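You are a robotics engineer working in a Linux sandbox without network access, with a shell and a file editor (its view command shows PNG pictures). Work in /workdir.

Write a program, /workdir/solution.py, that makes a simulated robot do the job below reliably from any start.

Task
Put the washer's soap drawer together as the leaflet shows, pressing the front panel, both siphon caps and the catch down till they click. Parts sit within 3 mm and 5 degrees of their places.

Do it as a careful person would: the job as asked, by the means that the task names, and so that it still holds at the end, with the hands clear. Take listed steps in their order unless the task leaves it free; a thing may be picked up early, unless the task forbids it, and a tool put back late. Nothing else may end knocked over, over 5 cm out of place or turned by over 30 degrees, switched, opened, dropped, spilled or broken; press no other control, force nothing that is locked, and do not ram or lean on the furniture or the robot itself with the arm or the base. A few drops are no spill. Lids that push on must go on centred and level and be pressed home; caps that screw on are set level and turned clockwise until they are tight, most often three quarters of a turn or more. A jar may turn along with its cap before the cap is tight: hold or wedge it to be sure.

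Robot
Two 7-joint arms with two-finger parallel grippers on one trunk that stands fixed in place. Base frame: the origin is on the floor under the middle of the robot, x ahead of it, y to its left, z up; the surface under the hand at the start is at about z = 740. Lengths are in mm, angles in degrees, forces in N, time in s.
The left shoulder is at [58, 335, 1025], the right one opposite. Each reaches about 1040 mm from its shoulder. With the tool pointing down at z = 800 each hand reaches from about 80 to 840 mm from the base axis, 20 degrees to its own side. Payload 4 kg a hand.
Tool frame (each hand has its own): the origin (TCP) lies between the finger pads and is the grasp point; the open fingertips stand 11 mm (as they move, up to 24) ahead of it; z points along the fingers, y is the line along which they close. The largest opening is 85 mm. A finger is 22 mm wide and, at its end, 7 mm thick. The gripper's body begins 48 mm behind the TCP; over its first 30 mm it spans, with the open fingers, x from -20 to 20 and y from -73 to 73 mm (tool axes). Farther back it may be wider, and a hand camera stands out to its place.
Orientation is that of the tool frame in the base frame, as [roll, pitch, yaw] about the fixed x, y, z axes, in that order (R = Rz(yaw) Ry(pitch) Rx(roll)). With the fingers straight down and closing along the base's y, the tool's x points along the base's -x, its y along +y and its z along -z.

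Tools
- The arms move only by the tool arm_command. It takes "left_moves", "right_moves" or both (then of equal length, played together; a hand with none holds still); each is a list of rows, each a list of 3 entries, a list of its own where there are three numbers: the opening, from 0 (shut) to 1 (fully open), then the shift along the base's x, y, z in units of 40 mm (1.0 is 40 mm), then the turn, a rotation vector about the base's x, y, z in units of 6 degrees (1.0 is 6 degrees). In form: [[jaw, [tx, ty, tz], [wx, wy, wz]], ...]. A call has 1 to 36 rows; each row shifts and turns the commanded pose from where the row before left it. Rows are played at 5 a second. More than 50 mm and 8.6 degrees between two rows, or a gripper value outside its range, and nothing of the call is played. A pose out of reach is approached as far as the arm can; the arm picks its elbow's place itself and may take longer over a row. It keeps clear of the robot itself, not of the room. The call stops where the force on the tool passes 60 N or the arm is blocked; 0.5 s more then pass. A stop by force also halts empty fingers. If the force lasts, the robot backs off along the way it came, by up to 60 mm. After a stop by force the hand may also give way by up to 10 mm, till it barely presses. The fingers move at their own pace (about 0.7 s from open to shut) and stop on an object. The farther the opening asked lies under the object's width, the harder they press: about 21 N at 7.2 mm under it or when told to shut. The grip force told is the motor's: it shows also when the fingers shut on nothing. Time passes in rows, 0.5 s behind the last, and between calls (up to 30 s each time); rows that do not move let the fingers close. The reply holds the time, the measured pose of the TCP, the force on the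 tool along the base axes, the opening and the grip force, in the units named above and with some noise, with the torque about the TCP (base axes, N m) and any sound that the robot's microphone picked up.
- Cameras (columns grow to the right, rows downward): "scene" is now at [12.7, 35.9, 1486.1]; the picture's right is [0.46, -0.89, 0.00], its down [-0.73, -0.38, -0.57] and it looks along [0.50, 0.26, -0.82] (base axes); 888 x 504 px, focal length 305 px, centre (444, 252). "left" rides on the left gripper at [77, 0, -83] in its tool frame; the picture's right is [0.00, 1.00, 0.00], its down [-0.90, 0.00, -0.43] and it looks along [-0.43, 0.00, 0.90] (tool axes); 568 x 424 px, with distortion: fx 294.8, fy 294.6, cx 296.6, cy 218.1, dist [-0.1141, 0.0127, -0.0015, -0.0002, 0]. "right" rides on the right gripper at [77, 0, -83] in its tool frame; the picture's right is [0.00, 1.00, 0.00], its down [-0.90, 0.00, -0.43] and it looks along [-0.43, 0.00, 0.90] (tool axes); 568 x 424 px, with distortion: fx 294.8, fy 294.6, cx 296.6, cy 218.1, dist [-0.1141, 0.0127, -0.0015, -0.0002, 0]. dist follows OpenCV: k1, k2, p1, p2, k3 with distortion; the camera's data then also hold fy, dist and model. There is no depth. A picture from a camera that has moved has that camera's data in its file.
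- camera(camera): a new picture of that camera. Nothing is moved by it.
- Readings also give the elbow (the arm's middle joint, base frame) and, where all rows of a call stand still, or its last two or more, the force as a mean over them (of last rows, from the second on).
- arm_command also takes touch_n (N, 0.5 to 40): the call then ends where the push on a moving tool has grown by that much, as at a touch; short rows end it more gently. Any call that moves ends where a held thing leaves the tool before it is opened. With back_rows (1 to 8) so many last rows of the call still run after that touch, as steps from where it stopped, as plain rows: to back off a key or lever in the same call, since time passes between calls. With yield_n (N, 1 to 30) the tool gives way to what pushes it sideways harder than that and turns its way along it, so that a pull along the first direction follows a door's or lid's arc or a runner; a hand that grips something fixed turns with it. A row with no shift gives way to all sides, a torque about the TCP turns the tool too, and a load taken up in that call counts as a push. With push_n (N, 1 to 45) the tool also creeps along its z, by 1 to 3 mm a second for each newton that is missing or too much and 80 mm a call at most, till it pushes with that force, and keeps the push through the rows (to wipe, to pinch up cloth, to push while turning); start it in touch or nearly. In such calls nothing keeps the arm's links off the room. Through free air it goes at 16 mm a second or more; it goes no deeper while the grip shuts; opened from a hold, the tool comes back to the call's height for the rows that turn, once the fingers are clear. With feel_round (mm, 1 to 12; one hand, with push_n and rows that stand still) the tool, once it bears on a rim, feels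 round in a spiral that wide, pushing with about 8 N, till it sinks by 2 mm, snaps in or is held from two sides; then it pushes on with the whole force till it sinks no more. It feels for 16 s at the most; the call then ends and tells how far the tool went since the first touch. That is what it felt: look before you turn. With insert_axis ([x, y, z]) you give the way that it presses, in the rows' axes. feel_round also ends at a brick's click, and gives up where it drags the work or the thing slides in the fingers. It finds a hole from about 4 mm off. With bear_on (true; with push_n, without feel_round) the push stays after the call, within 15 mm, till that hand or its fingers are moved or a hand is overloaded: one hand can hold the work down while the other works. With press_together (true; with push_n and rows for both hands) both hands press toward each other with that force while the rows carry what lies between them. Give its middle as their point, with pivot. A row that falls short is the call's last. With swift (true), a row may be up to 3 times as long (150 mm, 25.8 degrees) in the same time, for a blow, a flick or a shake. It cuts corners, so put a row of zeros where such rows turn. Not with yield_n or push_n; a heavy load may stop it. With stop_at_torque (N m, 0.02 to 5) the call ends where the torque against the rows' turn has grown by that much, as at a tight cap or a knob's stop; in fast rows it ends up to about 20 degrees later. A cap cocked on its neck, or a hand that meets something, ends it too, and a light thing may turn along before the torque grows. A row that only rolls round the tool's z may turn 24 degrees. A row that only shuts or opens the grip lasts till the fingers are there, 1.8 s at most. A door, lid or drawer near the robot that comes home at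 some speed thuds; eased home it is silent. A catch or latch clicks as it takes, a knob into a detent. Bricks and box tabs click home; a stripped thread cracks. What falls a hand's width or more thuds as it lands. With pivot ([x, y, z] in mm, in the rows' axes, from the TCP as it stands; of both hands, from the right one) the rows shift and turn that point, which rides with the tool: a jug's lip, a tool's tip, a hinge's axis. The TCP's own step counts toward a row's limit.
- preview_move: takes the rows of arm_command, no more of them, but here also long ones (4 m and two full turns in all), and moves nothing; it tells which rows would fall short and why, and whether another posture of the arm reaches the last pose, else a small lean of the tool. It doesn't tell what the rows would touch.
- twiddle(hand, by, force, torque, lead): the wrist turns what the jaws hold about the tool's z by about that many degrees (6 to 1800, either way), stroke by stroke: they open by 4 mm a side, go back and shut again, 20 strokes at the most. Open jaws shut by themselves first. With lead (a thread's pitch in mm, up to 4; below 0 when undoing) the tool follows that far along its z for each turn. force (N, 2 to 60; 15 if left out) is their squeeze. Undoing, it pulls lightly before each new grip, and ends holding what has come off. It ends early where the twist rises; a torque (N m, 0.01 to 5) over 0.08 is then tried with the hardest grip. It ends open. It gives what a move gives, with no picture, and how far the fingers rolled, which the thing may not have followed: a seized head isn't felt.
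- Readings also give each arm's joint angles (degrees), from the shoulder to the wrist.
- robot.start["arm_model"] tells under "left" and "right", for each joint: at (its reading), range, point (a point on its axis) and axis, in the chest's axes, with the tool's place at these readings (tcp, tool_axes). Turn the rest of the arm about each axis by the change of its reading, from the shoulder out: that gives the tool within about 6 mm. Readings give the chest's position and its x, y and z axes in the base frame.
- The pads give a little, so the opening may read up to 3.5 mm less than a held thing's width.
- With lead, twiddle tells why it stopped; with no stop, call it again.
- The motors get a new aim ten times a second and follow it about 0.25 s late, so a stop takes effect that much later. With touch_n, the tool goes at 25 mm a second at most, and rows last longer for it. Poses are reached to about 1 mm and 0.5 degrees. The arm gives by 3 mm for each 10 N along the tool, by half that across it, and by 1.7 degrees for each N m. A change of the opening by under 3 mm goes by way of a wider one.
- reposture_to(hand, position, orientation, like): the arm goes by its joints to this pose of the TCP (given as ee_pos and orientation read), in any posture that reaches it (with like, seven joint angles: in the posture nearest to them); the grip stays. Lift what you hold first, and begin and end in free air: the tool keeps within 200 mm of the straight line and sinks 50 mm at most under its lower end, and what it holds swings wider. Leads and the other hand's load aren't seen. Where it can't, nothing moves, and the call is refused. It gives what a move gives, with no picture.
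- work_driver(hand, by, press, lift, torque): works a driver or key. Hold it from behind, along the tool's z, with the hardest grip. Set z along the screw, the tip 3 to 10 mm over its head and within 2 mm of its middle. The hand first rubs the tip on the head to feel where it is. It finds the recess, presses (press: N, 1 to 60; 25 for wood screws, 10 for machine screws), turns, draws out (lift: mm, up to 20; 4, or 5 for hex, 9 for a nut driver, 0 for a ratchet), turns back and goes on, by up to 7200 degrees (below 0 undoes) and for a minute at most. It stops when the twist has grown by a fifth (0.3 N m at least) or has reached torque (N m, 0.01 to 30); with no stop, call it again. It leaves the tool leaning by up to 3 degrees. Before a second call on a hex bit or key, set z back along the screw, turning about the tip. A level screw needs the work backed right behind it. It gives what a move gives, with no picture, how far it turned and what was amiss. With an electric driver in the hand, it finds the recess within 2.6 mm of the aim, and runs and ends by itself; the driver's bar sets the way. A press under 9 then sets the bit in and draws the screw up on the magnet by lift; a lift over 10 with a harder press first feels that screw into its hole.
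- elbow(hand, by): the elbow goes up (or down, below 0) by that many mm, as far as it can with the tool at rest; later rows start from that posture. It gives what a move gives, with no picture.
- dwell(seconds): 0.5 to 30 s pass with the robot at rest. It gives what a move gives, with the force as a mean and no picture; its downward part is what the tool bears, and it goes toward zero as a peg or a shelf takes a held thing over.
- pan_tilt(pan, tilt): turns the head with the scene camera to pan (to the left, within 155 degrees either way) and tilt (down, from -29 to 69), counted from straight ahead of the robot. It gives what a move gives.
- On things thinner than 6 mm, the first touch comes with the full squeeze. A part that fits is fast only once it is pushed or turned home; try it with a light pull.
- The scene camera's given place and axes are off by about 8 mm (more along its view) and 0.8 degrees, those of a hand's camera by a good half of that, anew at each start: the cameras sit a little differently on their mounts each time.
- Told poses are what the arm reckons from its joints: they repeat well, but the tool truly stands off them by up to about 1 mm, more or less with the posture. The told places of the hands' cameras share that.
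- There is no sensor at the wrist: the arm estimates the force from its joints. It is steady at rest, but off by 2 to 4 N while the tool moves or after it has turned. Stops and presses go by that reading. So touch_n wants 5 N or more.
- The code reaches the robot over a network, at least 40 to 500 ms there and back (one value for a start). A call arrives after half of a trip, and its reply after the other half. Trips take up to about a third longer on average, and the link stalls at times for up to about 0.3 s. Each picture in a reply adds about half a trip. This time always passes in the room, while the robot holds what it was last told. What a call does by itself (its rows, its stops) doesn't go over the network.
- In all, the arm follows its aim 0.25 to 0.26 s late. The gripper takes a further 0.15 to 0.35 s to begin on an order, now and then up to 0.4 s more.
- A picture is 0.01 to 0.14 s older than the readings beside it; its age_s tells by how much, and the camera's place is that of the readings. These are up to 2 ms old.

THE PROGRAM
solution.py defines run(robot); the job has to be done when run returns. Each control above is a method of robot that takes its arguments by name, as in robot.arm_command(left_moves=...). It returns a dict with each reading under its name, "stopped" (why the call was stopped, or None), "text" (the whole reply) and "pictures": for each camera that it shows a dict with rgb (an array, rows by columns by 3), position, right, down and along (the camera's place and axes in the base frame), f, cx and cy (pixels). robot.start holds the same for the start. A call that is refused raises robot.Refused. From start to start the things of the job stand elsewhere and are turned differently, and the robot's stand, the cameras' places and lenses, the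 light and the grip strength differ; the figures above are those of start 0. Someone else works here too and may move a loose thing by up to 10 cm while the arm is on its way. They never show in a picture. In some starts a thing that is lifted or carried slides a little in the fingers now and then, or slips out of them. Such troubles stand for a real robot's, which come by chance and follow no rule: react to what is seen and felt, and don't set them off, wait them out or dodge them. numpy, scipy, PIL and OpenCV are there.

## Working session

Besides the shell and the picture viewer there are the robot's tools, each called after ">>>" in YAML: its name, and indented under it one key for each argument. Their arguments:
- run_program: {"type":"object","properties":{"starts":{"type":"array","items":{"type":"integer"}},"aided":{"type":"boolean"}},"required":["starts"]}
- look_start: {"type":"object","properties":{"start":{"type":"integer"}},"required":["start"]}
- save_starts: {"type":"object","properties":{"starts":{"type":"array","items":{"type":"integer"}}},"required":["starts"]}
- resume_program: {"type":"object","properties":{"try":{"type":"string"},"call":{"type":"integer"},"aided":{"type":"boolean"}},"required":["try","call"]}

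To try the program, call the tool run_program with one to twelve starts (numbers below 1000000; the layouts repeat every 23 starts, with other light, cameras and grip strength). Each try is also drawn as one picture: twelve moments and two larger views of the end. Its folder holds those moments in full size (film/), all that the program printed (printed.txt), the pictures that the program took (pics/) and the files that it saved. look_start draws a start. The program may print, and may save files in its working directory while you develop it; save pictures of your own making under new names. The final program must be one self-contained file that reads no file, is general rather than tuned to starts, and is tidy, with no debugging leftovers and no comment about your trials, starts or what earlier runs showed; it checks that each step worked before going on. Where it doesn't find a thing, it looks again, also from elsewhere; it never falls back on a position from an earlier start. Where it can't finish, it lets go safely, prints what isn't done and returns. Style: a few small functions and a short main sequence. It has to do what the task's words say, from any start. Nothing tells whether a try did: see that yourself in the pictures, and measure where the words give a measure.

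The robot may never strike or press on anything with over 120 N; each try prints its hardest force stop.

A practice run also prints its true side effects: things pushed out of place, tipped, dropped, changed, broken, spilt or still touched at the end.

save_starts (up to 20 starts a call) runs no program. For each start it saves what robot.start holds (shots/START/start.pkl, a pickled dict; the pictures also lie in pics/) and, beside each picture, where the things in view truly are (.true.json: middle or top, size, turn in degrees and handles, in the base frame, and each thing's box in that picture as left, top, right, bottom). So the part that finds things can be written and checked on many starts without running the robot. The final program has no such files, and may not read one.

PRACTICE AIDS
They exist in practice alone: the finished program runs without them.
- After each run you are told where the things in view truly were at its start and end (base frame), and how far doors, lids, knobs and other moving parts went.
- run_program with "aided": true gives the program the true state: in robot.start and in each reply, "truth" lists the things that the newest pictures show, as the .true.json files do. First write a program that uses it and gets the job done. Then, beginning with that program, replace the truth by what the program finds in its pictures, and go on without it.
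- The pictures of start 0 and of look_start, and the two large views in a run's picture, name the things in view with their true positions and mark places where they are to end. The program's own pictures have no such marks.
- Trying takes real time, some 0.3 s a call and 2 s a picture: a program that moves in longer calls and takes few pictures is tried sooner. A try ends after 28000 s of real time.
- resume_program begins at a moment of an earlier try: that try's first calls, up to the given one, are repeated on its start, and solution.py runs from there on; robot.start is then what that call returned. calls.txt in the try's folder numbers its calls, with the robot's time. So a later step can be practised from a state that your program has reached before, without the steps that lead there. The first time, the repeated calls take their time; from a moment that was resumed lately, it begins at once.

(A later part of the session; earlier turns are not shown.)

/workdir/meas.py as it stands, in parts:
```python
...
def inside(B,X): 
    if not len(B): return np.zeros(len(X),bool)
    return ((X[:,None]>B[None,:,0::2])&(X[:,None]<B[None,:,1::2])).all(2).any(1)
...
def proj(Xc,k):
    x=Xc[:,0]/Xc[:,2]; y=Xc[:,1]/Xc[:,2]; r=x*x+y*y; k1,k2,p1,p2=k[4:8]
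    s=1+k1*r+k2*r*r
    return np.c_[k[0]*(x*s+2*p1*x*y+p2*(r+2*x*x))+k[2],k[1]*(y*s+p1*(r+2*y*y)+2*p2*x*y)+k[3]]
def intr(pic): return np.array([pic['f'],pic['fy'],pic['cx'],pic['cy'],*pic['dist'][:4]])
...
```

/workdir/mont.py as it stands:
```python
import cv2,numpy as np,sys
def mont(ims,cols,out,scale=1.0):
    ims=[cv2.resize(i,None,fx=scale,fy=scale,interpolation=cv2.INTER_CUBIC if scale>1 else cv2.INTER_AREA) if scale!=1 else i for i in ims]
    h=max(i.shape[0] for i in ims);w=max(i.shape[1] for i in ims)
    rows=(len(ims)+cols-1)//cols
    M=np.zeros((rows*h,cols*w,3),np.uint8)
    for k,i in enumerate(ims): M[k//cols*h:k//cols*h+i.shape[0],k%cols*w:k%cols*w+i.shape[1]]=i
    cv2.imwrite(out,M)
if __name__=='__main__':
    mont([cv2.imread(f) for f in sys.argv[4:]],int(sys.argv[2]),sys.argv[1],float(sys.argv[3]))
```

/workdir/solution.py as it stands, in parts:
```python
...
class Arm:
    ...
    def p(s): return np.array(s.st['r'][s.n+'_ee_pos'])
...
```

>>> run_program:
  starts: [14]

```text
start 14: the program ran to its end; ended at 131 s after 81 calls; force stops 0; side effects: none; picture: runs/009_start14/film.png
truly, at the start (base frame, mm): soap drawer body middle [587.0, -27.0, 771.0], turned -178.0 degrees; blue grille middle [406.0, -1.0, 753.0], turned 58.0 degrees; yellow grille middle [551.0, -227.0, 753.0], turned -49.0 degrees; tablet sieve middle [517.0, -400.0, 762.0], turned 170.0 degrees; liquid gate middle [652.0, -317.0, 781.0], turned -116.0 degrees; powder comb middle [687.0, -335.0, 781.0], turned -116.0 degrees; blue siphon cap middle [597.0, 108.0, 758.0], turned -26.0 degrees; yellow siphon cap middle [643.0, -236.0, 758.0], turned 106.0 degrees; release catch middle [442.0, 115.0, 751.0], turned -107.0 degrees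; drawer front panel middle [570.0, 258.0, 773.0], turned -161.0 degrees; small pine holder middle [670.0, -326.0, 753.0], turned -26.0 degrees
truly, at the end (base frame, mm): soap drawer body middle [587.0, -27.0, 771.0], turned -178.0 degrees; blue grille middle [406.0, -1.0, 753.0], turned 58.0 degrees; yellow grille middle [551.0, -227.0, 753.0], turned -49.0 degrees; tablet sieve middle [517.0, -400.0, 762.0], turned 170.0 degrees; liquid gate middle [652.0, -317.0, 781.0], turned -116.0 degrees; powder comb middle [687.0, -335.0, 781.0], turned -116.0 degrees; blue siphon cap middle [597.0, 108.0, 758.0], turned -26.0 degrees; yellow siphon cap middle [643.0, -236.0, 758.0], turned 106.0 degrees; release catch middle [442.0, 115.0, 751.0], turned -107.0 degrees; drawer front panel middle [570.0, 258.0, 773.0], turned -161.0 degrees; leaflet middle [852.0, -72.0, 873.0], turned -86.0 degrees; small pine holder middle [670.0, -326.0, 753.0], turned -26.0 degrees
, -1.6, -1.4] 
 up [ 0.  -0.3  0. ] [-0.1  -0.    0.25] [18.8, 44.4, -8.6, 65.6, 6.3, 70.4, 62.3] [-2.2, -1.3, -2.2] 
desc3 [0.2 0.1 0. ] [-0.1  -0.    0.25] [19.5, 44.9, -7.0, 66.7, 5.2, 68.6, 62.9] [-1.8, -1.5, -1.7] 
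 up [ 0.5 -0.5  0. ] [-0.1 -0.1  0.2] [19.4, 44.2, -7.3, 65.8, 5.3, 70.2, 63.4] [-1.2, -0.4, -1.4] 
desc1 [ 0.3 -0.3  0. ] [-0.1 -0.   0.2] [19.3, 44.8, -7.3, 66.9, 5.4, 68.5, 63.3] [-1.4, -0.7, -1.3] 
 up [0.  0.1 0.3] [-0.1  -0.1   0.05] [19.3, 44.2, -7.4, 65.9, 5.4, 70.2, 63.4] [-1.4, -0.7, -2.0] 
desc1 [ 0.2  0.1 -0.4] [-0.1  -0.    0.05] [19.3, 44.9, -7.4, 66.9, 5.5, 68.5, 63.3] [-0.9, -2.1, -1.4] 
 up [ 0.5 -0.7 -0.4] [-0.1 -0.  -0.1] [19.3, 44.4, -7.5, 65.6, 5.4, 70.3, 63.3] [-0.5, -2.3, -2.6] 
desc1 [ 0.2 -0.3 -0.2] [-0.1 -0.  -0.1] [19.3, 44.9, -7.5, 66.7, 5.5, 68.6, 63.2] [-0.4, -1.9, -1.9] 
 up [-0.2  0.   0.2] [-0.1   0.1   0.25] [19.4, 44.4, -7.4, 65.5, 5.4, 70.5, 62.8] [-0.2, -2.4, -2.3] 
desc1 [0.3 0.2 0.1] [-0.    0.1   0.25] [19.3, 45.1, -7.4, 66.4, 5.5, 68.9, 62.8] [-0.3, -2.6, -2.2] 
 up [ 0.2 -0.4 -0.1] [-0.1  0.1  0.2] [19.2, 44.3, -7.6, 65.7, 5.6, 70.4, 63.3] [-1.4, -3.2, -2.7] 
desc2 [-0.1 -0.2  0.3] [-0.   0.1  0.2] [19.2, 44.9, -7.6, 66.8, 5.7, 68.7, 63.1] [0.1, -0.1, 1.5] 
 up [0.1 0.1 0.2] [-0.1   0.1   0.05] [19.2, 44.4, -7.7, 65.5, 5.6, 70.5, 63.2] [0.7, 0.1, -0.5] 
desc2 [ 0.2 -0.1  0. ] [-0.    0.1   0.05] [19.2, 45.0, -7.7, 66.7, 5.7, 68.8, 63.1] [-0.5, -0.1, 1.5] 
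 up [ 0.1 -0.6  0.3] [-0.1  0.1 -0.1] [19.2, 44.4, -7.8, 65.4, 5.7, 70.6, 63.1] [-0.1, 1.1, 1.2] 
desc2 [ 0.3  0.1 -0.1] [-0.   0.1 -0.1] [19.1, 45.0, -7.8, 66.6, 5.8, 68.9, 63.1] [-0.4, -0.3, 0.5] 
 up [-0.1 -0.1  0.3] [-0.    0.1   0.25] [19.2, 44.4, -7.8, 65.5, 5.7, 70.5, 62.7] [-0.4, -1.6, 0.6] 
desc2 [0.2 0.1 0.3] [-0.    0.1   0.25] [19.2, 45.1, -7.8, 66.4, 5.8, 68.9, 62.6] [0.6, 0.7, 1.1] 
diag [ 0.6  0.3 -0.3] [-0.1  0.1  0.1] [19.0, 45.0, -7.9, 66.8, 5.9, 68.7, 63.1] [0.5, 2.8, 0.9] 
diag [-0.2 -0.2 -0.1] [-0.1   0.1   0.15] [19.0, 45.0, -7.9, 66.8, 5.9, 68.6, 62.8] [0.1, 1.8, 0.5] 
diag [0.4 0.  0.3] [-0.1  0.1 -0. ] [19.0, 45.1, -8.0, 66.5, 5.9, 68.9, 62.9] [0.6, 2.8, 0.5] 
diag [ 0.1 -0.1 -0.1] [-0.1   0.1   0.15] [19.1, 45.1, -7.9, 66.5, 5.9, 68.8, 62.5] [0.3, 1.5, -0.2] 
diag [ 0.1  0.1 -0.4] [-0.1  0.1  0.1] [19.1, 45.2, -8.0, 66.3, 5.9, 68.9, 62.5] [0.0, 1.3, 0.6] 
diag [ 0.  -0.4  0.1] [-0.1   0.2   0.25] [19.1, 45.2, -7.9, 66.2, 5.8, 69.1, 62.1] [0.4, 1.5, -0.2] 
[ 0.  -0.4  0.1]
[ 0.  -0.4  0.1]
[ 0.  -0.4  0.1]
[ 0.  -0.3  0.1]
```

```bash
cd /workdir; cat runs/009_start14/printed.txt
```

```text
first [ 0.8 -0.2 -0.7] [-0.1  0.1  0.2] [19.0, 45.0, -8.0, 66.7, 5.9, 68.7, 63.0] [-1.3, -2.1, -1.4] 
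yaw1 [ 0.6 -0.2 -0.6] [-0.1  0.1  0.1] [19.0, 45.0, -8.0, 66.7, 5.9, 68.7, 63.0] [-1.4, -2.0, -1.6] 
yaw2 [ 0.6 -0.1 -0.7] [-0.1  0.1 -0. ] [19.0, 45.0, -8.0, 66.7, 5.9, 68.7, 63.0] [-1.5, -1.9, -1.5] 
yaw3 [ 0.6 -0.1 -0.7] [-0.1  0.1 -0.1] [19.0, 45.0, -8.0, 66.7, 5.9, 68.7, 63.0] [-1.5, -1.7, -1.7] 
yaw4 [ 0.6 -0.1 -0.7] [-0.1  0.1 -0.2] [19.0, 45.0, -8.0, 66.7, 5.9, 68.7, 63.0] [-1.5, -1.7, -1.7] 
yaw5 [ 0.6 -0.1 -0.6] [-0.1  0.1  0.2] [19.0, 45.0, -7.9, 66.7, 5.9, 68.7, 62.6] [-1.6, -1.9, -1.6] 
yaw6 [ 0.6 -0.2 -0.7] [-0.1  0.1  0.1] [19.0, 45.0, -7.9, 66.7, 5.9, 68.7, 62.6] [-1.6, -1.9, -1.6] 
yaw7 [ 0.6 -0.2 -0.6] [-0.1  0.1 -0. ] [19.0, 45.0, -7.9, 66.7, 5.9, 68.7, 62.6] [-1.7, -1.9, -1.6] 
yaw8 [ 0.6 -0.1 -0.6] [-0.1  0.1 -0.1] [19.0, 45.0, -7.9, 66.7, 5.9, 68.7, 62.6] [-1.7, -2.0, -1.6] 
yaw9 [ 0.6 -0.2 -0.6] [-0.1  0.1 -0.2] [19.0, 45.0, -7.9, 66.7, 5.9, 68.7, 62.6] [-1.5, -1.9, -1.5] 
yaw10 [ 0.6 -0.2 -0.6] [-0.1  0.1  0.2] [19.1, 45.0, -7.8, 66.7, 5.8, 68.7, 62.2] [-1.5, -1.8, -1.8] 
yaw11 [ 0.6 -0.2 -0.6] [-0.1  0.1  0.1] [19.1, 45.0, -7.8, 66.7, 5.8, 68.7, 62.2] [-1.5, -1.7, -1.7] 
yaw12 [ 0.6 -0.2 -0.6] [-0.1  0.1 -0. ] [19.1, 45.0, -7.8, 66.7, 5.8, 68.7, 62.2] [-1.5, -1.8, -1.8] 
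back [ 0.6 -0.2 -0.7] [-0.1  0.1  0.2] [18.9, 45.0, -8.0, 66.7, 6.0, 68.7, 63.0] [-1.9, -1.6, -1.8] 
ax0 1 [ 0.4 -0.2 -0.6] [-0.1  0.1  0.2] [18.9, 45.0, -8.0, 66.7, 6.0, 68.7, 63.0] [-1.9, -1.5, -1.8] 
ax0 2 [ 0.2 -0.2 -0.6] [-0.1  0.1  0.2] [18.9, 45.0, -8.0, 66.7, 6.0, 68.7, 63.0] [-1.9, -1.6, -1.8] 
ax0 3 [ 0.  -0.2 -0.6] [-0.1  0.1  0.1] [18.9, 45.0, -8.0, 66.7, 6.0, 68.7, 63.0] [-1.9, -1.6, -1.8] 
ax0 4 [-0.2 -0.2 -0.6] [-0.1  0.1  0.2] [18.9, 45.0, -8.0, 66.7, 6.0, 68.7, 63.0] [-1.7, -1.6, -1.9] 
ax0 5 [ 0.2 -0.3 -0.4] [-0.1  0.1  0.2] [18.9, 45.1, -8.0, 66.5, 6.0, 68.8, 63.1] [-1.6, -1.7, -1.9] 
ax0 6 [ 0.  -0.3 -0.4] [-0.1  0.1  0.2] [18.9, 45.1, -8.0, 66.5, 6.0, 68.8, 63.1] [-1.8, -1.8, -1.8] 
ax0 7 [-0.2 -0.3 -0.4] [-0.1  0.1  0.2] [18.9, 45.1, -8.0, 66.5, 6.0, 68.8, 63.1] [-1.7, -1.7, -1.6] 
ax0 8 [ 0.2 -0.3 -0.1] [-0.1  0.1  0.2] [19.0, 45.2, -8.0, 66.3, 6.0, 68.9, 63.1] [-2.0, -2.0, -1.8] 
back [ 0.2 -0.3  0.1] [-0.1  0.1  0.2] [18.9, 44.9, -8.0, 66.8, 6.0, 68.7, 63.0] [-2.1, -2.0, -1.9] 
ax1 1 [ 0.1 -0.5 -0.1] [-0.1  0.1  0.2] [18.9, 45.0, -8.0, 66.8, 6.0, 68.7, 63.0] [-2.1, -2.1, -1.8] 
ax1 2 [ 0.1 -0.7 -0.1] [-0.1  0.1  0.2] [18.9, 44.9, -8.0, 66.8, 6.0, 68.7, 63.0] [-2.1, -2.2, -1.8] 
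ax1 3 [ 0.1 -0.9 -0.1] [-0.1  0.1  0.2] [18.9, 44.9, -8.0, 66.8, 6.0, 68.7, 63.0] [-2.0, -2.2, -1.7] 
ax1 4 [0.3 0.  0.1] [-0.1  0.1  0.2] [18.8, 44.9, -8.0, 66.9, 6.0, 68.6, 63.1] [-2.3, -2.2, -2.2] 
ax1 5 [ 0.3 -0.2  0. ] [-0.1  0.1  0.2] [18.8, 44.9, -8.0, 66.9, 6.0, 68.6, 63.1] [-2.4, -2.2, -2.1] 
ax1 6 [ 0.3 -0.4  0. ] [-0.1  0.1  0.2] [18.8, 44.9, -8.0, 66.9, 6.0, 68.6, 63.1] [-2.4, -2.2, -2.2] 
ax1 7 [ 0.3 -0.6  0. ] [-0.1  0.1  0.2] [18.8, 44.9, -8.0, 66.9, 6.0, 68.6, 63.1] [-2.5, -2.1, -2.3] 
ax1 8 [ 0.3 -0.8  0. ] [-0.1  0.1  0.2] [18.8, 44.9, -8.0, 66.9, 6.0, 68.6, 63.1] [-2.5, -2.2, -2.2] 
back [ 0.2 -0.4 -0.1] [-0.1  0.1  0.2] [19.0, 45.0, -8.0, 66.8, 6.0, 68.7, 63.0] [-2.4, -2.1, -1.8] 
 up [ 0.1 -0.2  0.3] [-0.1  0.1  0.2] [18.9, 44.3, -8.1, 65.7, 5.9, 70.4, 63.1] [-1.3, -2.0, -2.1] 
desc45 [ 0.  -0.1  0.1] [-0.1  0.1  0.2] [18.9, 44.9, -8.1, 66.8, 6.0, 68.7, 62.9] [-0.1, -2.0, -1.6] 
 up [ 0.3 -0.5  0.5] [-0.1   0.1   0.05] [18.9, 44.4, -8.2, 65.5, 6.0, 70.5, 63.0] [0.3, -1.8, -2.4] 
desc45 [ 0.2 -0.4 -0.1] [-0.1   0.1   0.05] [18.9, 45.1, -8.2, 66.6, 6.1, 68.8, 62.9] [-0.5, -1.9, -1.6] 
 up [-0.1 -0.1  0.3] [-0.1  0.1 -0.1] [18.9, 44.4, -8.3, 65.6, 6.0, 70.5, 63.0] [-0.9, -2.3, -2.4] 
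desc45 [ 0.  -0.1 -0.3] [-0.1  0.1 -0.1] [18.9, 45.1, -8.3, 66.6, 6.2, 68.8, 62.8] [-2.3, -2.3, -2.2] 
 up [ 0.5  0.4 -0.1] [-0.1   0.1   0.25] [18.9, 44.6, -8.3, 65.3, 6.0, 70.7, 62.5] [-0.7, -1.5, -2.6] 
desc45 [-0.1 -0.5 -0.2] [-0.    0.2   0.15] [19.0, 45.2, -8.2, 66.4, 6.1, 69.0, 62.3] [-0.7, -1.2, -1.8] 
 up [ 0.3 -0.4  0.3] [-0.1  0.1  0.2] [18.8, 44.4, -8.5, 65.5, 6.2, 70.6, 62.9] [-1.4, -0.8, -1.5] 
desc3 [ 0.1 -0.3 -0.1] [-0.   0.2  0.2] [18.8, 45.0, -8.5, 66.7, 6.3, 68.8, 62.8] [-0.9, -1.1, -1.3] 
 up [ 0.4 -0.1  0.1] [-0.1   0.1   0.05] [18.7, 44.5, -8.6, 65.5, 6.2, 70.6, 62.9] [-0.5, -1.3, -1.8] 
desc3 [ 0.2  0.3 -0.2] [-0.    0.2   0.05] [18.7, 45.1, -8.5, 66.6, 6.4, 68.9, 62.8] [-0.7, -1.3, -1.2] 
 up [ 0.4 -0.4  0.1] [-0.1  0.1 -0.2] [18.8, 44.6, -8.6, 65.3, 6.3, 70.7, 62.8] [-0.1, -1.4, -2.4] 
desc3 [ 0.2 -0.4 -0.6] [-0.   0.2 -0.1] [18.8, 45.2, -8.6, 66.4, 6.4, 69.0, 62.7] [-1.8, -1.6, -1.4] 
 up [ 0.  -0.3  0. ] [-0.1  -0.    0.25] [18.8, 44.4, -8.6, 65.6, 6.3, 70.4, 62.3] [-2.2, -1.3, -2.2] 
desc3 [0.2 0.1 0. ] [-0.1  -0.    0.25] [19.5, 44.9, -7.0, 66.7, 5.2, 68.6, 62.9] [-1.8, -1.5, -1.7] 
 up [ 0.5 -0.5  0. ] [-0.1 -0.1  0.2] [19.4, 44.2, -7.3, 65.8, 5.3, 70.2, 63.4] [-1.2, -0.4, -1.4] 
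desc1 [ 0.3 -0.3  0. ] [-0.1 -0.   0.2] [19.3, 44.8, -7.3, 66.9, 5.4, 68.5, 63.3] [-1.4, -0.7, -1.3] 
 up [0.  0.1 0.3] [-0.1  -0.1   0.05] [19.3, 44.2, -7.4, 65.9, 5.4, 70.2, 63.4] [-1.4, -0.7, -2.0] 
desc1 [ 0.2  0.1 -0.4] [-0.1  -0.    0.05] [19.3, 44.9, -7.4, 66.9, 5.5, 68.5, 63.3] [-0.9, -2.1, -1.4] 
 up [ 0.5 -0.7 -0.4] [-0.1 -0.  -0.1] [19.3, 44.4, -7.5, 65.6, 5.4, 70.3, 63.3] [-0.5, -2.3, -2.6] 
desc1 [ 0.2 -0.3 -0.2] [-0.1 -0.  -0.1] [19.3, 44.9, -7.5, 66.7, 5.5, 68.6, 63.2] [-0.4, -1.9, -1.9] 
 up [-0.2  0.   0.2] [-0.1   0.1   0.25] [19.4, 44.4, -7.4, 65.5, 5.4, 70.5, 62.8] [-0.2, -2.4, -2.3] 
desc1 [0.3 0.2 0.1] [-0.    0.1   0.25] [19.3, 45.1, -7.4, 66.4, 5.5, 68.9, 62.8] [-0.3, -2.6, -2.2] 
 up [ 0.2 -0.4 -0.1] [-0.1  0.1  0.2] [19.2, 44.3, -7.6, 65.7, 5.6, 70.4, 63.3] [-1.4, -3.2, -2.7] 
desc2 [-0.1 -0.2  0.3] [-0.   0.1  0.2] [19.2, 44.9, -7.6, 66.8, 5.7, 68.7, 63.1] [0.1, -0.1, 1.5] 
 up [0.1 0.1 0.2] [-0.1   0.1   0.05] [19.2, 44.4, -7.7, 65.5, 5.6, 70.5, 63.2] [0.7, 0.1, -0.5] 
desc2 [ 0.2 -0.1  0. ] [-0.    0.1   0.05] [19.2, 45.0, -7.7, 66.7, 5.7, 68.8, 63.1] [-0.5, -0.1, 1.5] 
 up [ 0.1 -0.6  0.3] [-0.1  0.1 -0.1] [19.2, 44.4, -7.8, 65.4, 5.7, 70.6, 63.1] [-0.1, 1.1, 1.2] 
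desc2 [ 0.3  0.1 -0.1] [-0.   0.1 -0.1] [19.1, 45.0, -7.8, 66.6, 5.8, 68.9, 63.1] [-0.4, -0.3, 0.5] 
 up [-0.1 -0.1  0.3] [-0.    0.1   0.25] [19.2, 44.4, -7.8, 65.5, 5.7, 70.5, 62.7] [-0.4, -1.6, 0.6] 
desc2 [0.2 0.1 0.3] [-0.    0.1   0.25] [19.2, 45.1, -7.8, 66.4, 5.8, 68.9, 62.6] [0.6, 0.7, 1.1] 
diag [ 0.6  0.3 -0.3] [-0.1  0.1  0.1] [19.0, 45.0, -7.9, 66.8, 5.9, 68.7, 63.1] [0.5, 2.8, 0.9] 
diag [-0.2 -0.2 -0.1] [-0.1   0.1   0.15] [19.0, 45.0, -7.9, 66.8, 5.9, 68.6, 62.8] [0.1, 1.8, 0.5] 
diag [0.4 0.  0.3] [-0.1  0.1 -0. ] [19.0, 45.1, -8.0, 66.5, 5.9, 68.9, 62.9] [0.6, 2.8, 0.5] 
diag [ 0.1 -0.1 -0.1] [-0.1   0.1   0.15] [19.1, 45.1, -7.9, 66.5, 5.9, 68.8, 62.5] [0.3, 1.5, -0.2] 
diag [ 0.1  0.1 -0.4] [-0.1  0.1  0.1] [19.1, 45.2, -8.0, 66.3, 5.9, 68.9, 62.5] [0.0, 1.3, 0.6] 
diag [ 0.  -0.4  0.1] [-0.1   0.2   0.25] [19.1, 45.2, -7.9, 66.2, 5.8, 69.1, 62.1] [0.4, 1.5, -0.2] 
[ 0.  -0.4  0.1]
[ 0.  -0.4  0.1]
[ 0.  -0.4  0.1]
[ 0.  -0.3  0.1]
```

```bash
cd /workdir
mkdir -p src; cat > src/p1_shapes.py <<'E'
"""Puts the washer's soap drawer together in the leaflet's order.

Every part is found by fitting a model of its edges to the pictures of the hand cameras. Before a part
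goes in, it and the drawer body are measured in one and the same picture. Lengths are in mm.
"""
import itertools

import cv2
import numpy as np
from scipy.optimize import least_squares
from scipy.spatial.transform import Rotation

TABLE = 740.0
RIM = 56.0


# ---------------------------------------------------------------- poses (4 x 4 matrices)

def shift(x=0.0, y=0.0, z=0.0):
    pose = np.eye(4)
    pose[:3, 3] = x, y, z
    return pose


def turn(x=0.0, y=0.0, z=0.0):
    """A rotation by this rotation vector, in degrees."""
    pose = np.eye(4)
    pose[:3, :3] = cv2.Rodrigues(np.radians([x, y, z]))[0]
    return pose


def twist(d):
    return shift(*d[3:]) @ turn(*d[:3])


def untwist(pose):
    return np.r_[Rotation.from_matrix(pose[:3, :3]).as_rotvec(degrees=True), pose[:3, 3]]


def inv(pose):
    return np.linalg.inv(pose)


def carry(pose, points):
    return np.asarray(points, float) @ pose[:3, :3].T + pose[:3, 3]


def yaw_of(pose):
    return np.degrees(np.arctan2(pose[1, 0] - pose[0, 1], pose[0, 0] + pose[1, 1]))


def lean_of(pose):
    return np.degrees(np.arccos(np.clip(pose[2, 2], -1, 1)))


def wrap(angle):
    return (angle + 180) % 360 - 180


# ---------------------------------------------------------------- shapes

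def both_x(*boxes):
    return [b for x0, x1, *rest in boxes for b in ([x0, x1, *rest], [-x1, -x0, *rest])]


def both_y(*boxes):
    return [b for x0, x1, y0, y1, *rest in boxes for b in ([x0, x1, y0, y1, *rest], [x0, x1, -y1, -y0, *rest])]


def box_distance(boxes, points):
    """The distance from each point to the nearest box, below 0 inside."""
    out = np.maximum(boxes[:, 0::2] - points[:, None], points[:, None] - boxes[:, 1::2])
    return (np.linalg.norm(np.maximum(out, 0), axis=2) + np.minimum(out.max(2), 0)).min(1)


def box_hides(boxes, points, eye, beyond=False):
    """Whether a box lies on the ray from the eye to each point (or also beyond the point)."""
    ray = eye - points
    ray = np.where(abs(ray) < 1e-6, 1e-6, ray)[:, None]
    a = (boxes[:, 0::2] + 0.1 - points[:, None]) / ray
    b = (boxes[:, 1::2] - 0.1 - points[:, None]) / ray
    enter, leave = np.minimum(a, b).max(2), np.maximum(a, b).min(2)
    return ((leave > enter) & (enter < 1) & (beyond | (leave > 0))).any(1)


def box_edges(boxes, spacing):
    """Points along all edges of the boxes, and the axis that each edge runs along."""
    points, axes = [], []
    for box, axis in itertools.product(boxes, range(3)):
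        spans = list(box.reshape(3, 2))
        low, high = spans[axis]
        count = max(1, round((high - low) / spacing))
        spans[axis] = low + (np.arange(count) + 0.5) * (high - low) / count
        points += itertools.product(*spans)
        axes += [axis] * (4 * count)
    return np.reshape(points, (-1, 3)), np.array(axes, int)


def box_skin(boxes, spacing):
    """Points all over the faces of the boxes."""
    points = []
    for box in np.reshape(boxes, (-1, 3, 2)):
        grid = np.array(list(itertools.product(*(np.linspace(a, b, 2 + int((b - a) / spacing)) for a, b in box))))
        points.append(grid[np.isclose(grid[:, :, None], box).any((1, 2))])
    return np.vstack(points)


class Shape:
    """A union of boxes (x0, x1, y0, y1, z0, z1) and upright cylinders (x, y, radius, z0, z1)."""

    def __init__(self, boxes=(), cylinders=(), plain=(), spacing=2.0):
        """Plain boxes take up room, but their edges are too faint to be measured."""
        boxes = np.array(boxes, float).reshape(-1, 6)
        self.cylinders = cylinders
        self.boxes = np.vstack([boxes, np.reshape(plain, (-1, 6))])
        self.solids = np.vstack([self.boxes] + [[x - r, x + r, y - r, y + r, z0, z1] for x, y, r, z0, z1 in cylinders])
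        self.hulls = [np.array(list(itertools.product(*box.reshape(3, 2)))) for box in self.boxes]
        for x, y, r, z0, z1 in cylinders:
            angles = np.linspace(0, 2 * np.pi, 16, endpoint=False)
            self.hulls.append(np.array([(x + r * np.cos(a), y + r * np.sin(a), z) for a in angles for z in (z0, z1)]))
        self.corners = np.vstack(self.hulls)
        self.middle = (self.corners.min(0) + self.corners.max(0)) / 2
        self.radius = np.linalg.norm(self.corners - self.middle, axis=1).max()
        self.creases = self.find_creases(boxes, spacing)

    def find_creases(self, boxes, spacing):
        if not len(boxes):
            return np.zeros((0, 3)), np.zeros((0, 3))
        points, axes = box_edges(boxes, spacing)
        along, u, v = (np.eye(3)[(axes + k) % 3] for k in range(3))
        filled = sum((box_distance(self.boxes, points + 0.2 * (a * u + b * v) + 0.01 * along) < 0).astype(int)
                     for a in (-1, 1) for b in (-1, 1))
        keep = np.flatnonzero(filled == 1)
        cells = np.c_[np.where(along, points / spacing, points * 2), axes][keep].round()
        keep = keep[np.unique(cells, axis=0, return_index=True)[1]]
        return points[keep], along[keep]

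    def edges(self, eye):
        """Points on the edges that can be seen from the eye, and the edges' directions there."""
        points, along = [self.creases[0]], [self.creases[1]]
        for x, y, r, z0, z1 in self.cylinders:
            facing = np.arctan2(eye[1] - y, eye[0] - x)
            half = np.arccos(min(1.0, r / np.hypot(eye[0] - x, eye[1] - y)))
            for z, open_to_eye in ((z0, eye[2] < z0), (z1, eye[2] > z1)):
                a = facing + np.linspace(-np.pi, np.pi, int(3 * r), endpoint=False)
                a = a[open_to_eye | (abs(a - facing) < half)]
                points.append(np.c_[x + (r - 0.2) * np.cos(a), y + (r - 0.2) * np.sin(a), 0 * a + z])
                along.append(np.c_[-np.sin(a), np.cos(a), 0 * a])
            for a in (facing - half, facing + half)[:2 if half > 0.5 else 0]:
                z = np.arange(z0 + 2, z1 - 1, 2.0)
                points.append(np.c_[0 * z + x + r * np.cos(a), 0 * z + y + r * np.sin(a), z])
                along.append(np.c_[0 * z, 0 * z, 0 * z + 1])
        points, along = np.vstack(points), np.vstack(along)
        seen = ~box_hides(self.boxes, points, eye) if len(self.boxes) else slice(None)
        return points[seen], along[seen]


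def body_shape():
    """Origin under the middle; the front flange is at -y and the long compartment at -x."""
    walls = [[-91.8, 91.8, -99.9, -97.2, 0, RIM], [-83.9, 83.9, 97.2, 99.9, 0, RIM],
             [-28.9, 28.9, 21.1, 23.9, 0, RIM], [26.1, 83.9, 0.1, 2.9, 0, RIM],
             *both_x([81.2, 83.9, -99.9, 99.9, 0, RIM], [26.1, 28.9, -99.9, 99.9, 0, RIM])]
    boss = [[-11, 11, 46, 78, 0, 61.8], [-14.9, 14.9, 42.1, 81.9, 0, 45.8]]
    ribs = [[x, x + 4, y + dy, y + dy + 3, 0, 54] for x in (-81, -33) for y in (-30, 68) for dy in (-5.5, 2.5)]
    ledges = [*both_x([22, 26, -97, 21, 44, 48]), [29, 33, 3, 97, 44, 48], [77, 81, 3, 97, 44, 48],
              [29, 33, -97, 0, 24, 28], [77, 81, -97, 0, 24, 28]]
    return Shape(walls + boss, [(0, -38, 5.3, 3, 38.3), (55, 50, 5.3, 3, 38.3)],
                 ribs + ledges + [[-83.9, 83.9, -99.9, 99.9, 0, 3]], spacing=3.0)


def panel_shape():
    """The printed face is at -y; the channels for the body's flange are at +y."""
    return Shape([[-99.8, 99.8, -12.8, 2.6, 0, 65.8], [-99.8, 99.8, -12.8, 7.6, RIM, 65.8],
                  *both_x([93.2, 99.8, -12.8, 12.8, 0, 65.8], [85.5, 99.8, 8.9, 12.8, 0, 65.8])], spacing=3.0)


def grille_shape(length):
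    end = length / 2 - 0.2
    return Shape([*both_x([16.4, 25.3, -end, end, 0, 7.6]), *both_y([-25.3, 25.3, end - 9.1, end, 0, 7.6]),
                  [-25.3, 25.3, -17.7, 17.7, 0, 7.6], [-2.8, 2.8, -14.7, 14.7, 0, 25.7]])


def sieve_shape():
    return Shape([*both_x([22.4, 25.3, -47.7, 47.7, 0, 27.7]), *both_y([-25.3, 25.3, 45, 47.7, 0, 27.7]),
                  [-25.3, 25.3, -1.9, 1.9, 0, 27.7], [-14.9, 14.9, -1.9, 1.9, 0, 43.8]],
                 plain=[[-25.3, 25.3, -47.7, 47.7, 0, 3]])


def plate_shape():
    return Shape([[-25.4, 25.4, -1.8, 1.8, 0, 50.6], [-13.8, 13.8, -1.8, 1.8, 0, 69.8]])


def finger_reach(width):
    """How far the fingertips stand ahead of the TCP at this opening."""
    return np.sqrt(57.15 ** 2 - (width / 2 - 4.9) ** 2) - 32.9


def hand_boxes(width):
    """The fingers, their links, the palm, the camera and the wrist, in the tool frame."""
    y, tip = width / 2, finger_reach(width)
    fingers = both_y([-11, 11, y, y + 7.5, tip - 38, tip], [-8, 8, y + 7, y + 14, tip - 40, tip - 13],
                     [-19, 19, y, y + 22, tip - 52, tip - 38], [-20, 20, y, y / 2 + 42, tip - 66, tip - 50])
    return np.array(fingers + [[-20, 20, -y / 4 - 63, y / 4 + 63, -80, -44], [-38, 38, -38, 38, -150, -80],
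                               [-60, -38, -18, 18, -125, -85], [30, 70, -48, 48, -175, -145],
                               [-46, 46, -46, 46, -330, -150], [60, 98, -15, 15, -112, -76]], float)
E
cat > side.py <<'E'
import sys,pickle; exec(open('src/p1_shapes.py').read())
from meas import proj,intr
from mont import mont
D=pickle.load(open('runs/008_start14/log.pkl','rb'))['log']
ims=[]
for i in (6,7,8,9,0,2,4,14):
    l=D[i]; p=l['pic']; r=l['r']; C=np.eye(4); C[:3,:3]=np.array([p['right'],p['down'],p['along']]).T; C[:3,3]=p['position']
    C=C@twist([.04,-.34,-.04,.71,.34,2.44] if l['hand']=='right' else [.34,.54,.16,.64,-3.38,-6.28])
    T=np.eye(4); T[:3,:3]=Rotation.from_euler('xyz',r['left_orientation'],degrees=True).as_matrix(); T[:3,3]=r['left_ee_pos']
    im=cv2.resize((255*(p['rgb'][:,:,::-1]/255.)**.7).astype(np.uint8),None,fx=2,fy=2)
    B=hand_boxes(r['left_gripper_width']); B=B if l['hand']=='right' else B[:9]
    X,_=box_edges(B,1.5); Xc=carry(inv(C)@T,X); Xc=Xc[(Xc[:,2]>10)&((Xc[:,:2]**2).sum(1)<3*Xc[:,2]**2)]
    for q in proj(Xc,intr(p)): cv2.circle(im,tuple(((q+.5)*2-.5).round().astype(int)),0,(0,0,255),-1)
    ims.append(im[220:680,440:940] if l['hand']=='right' else im[400:860,300:800])
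mont(ims,4,'v/a.png')
E
python3 side.py
```

```text
(no output)
```

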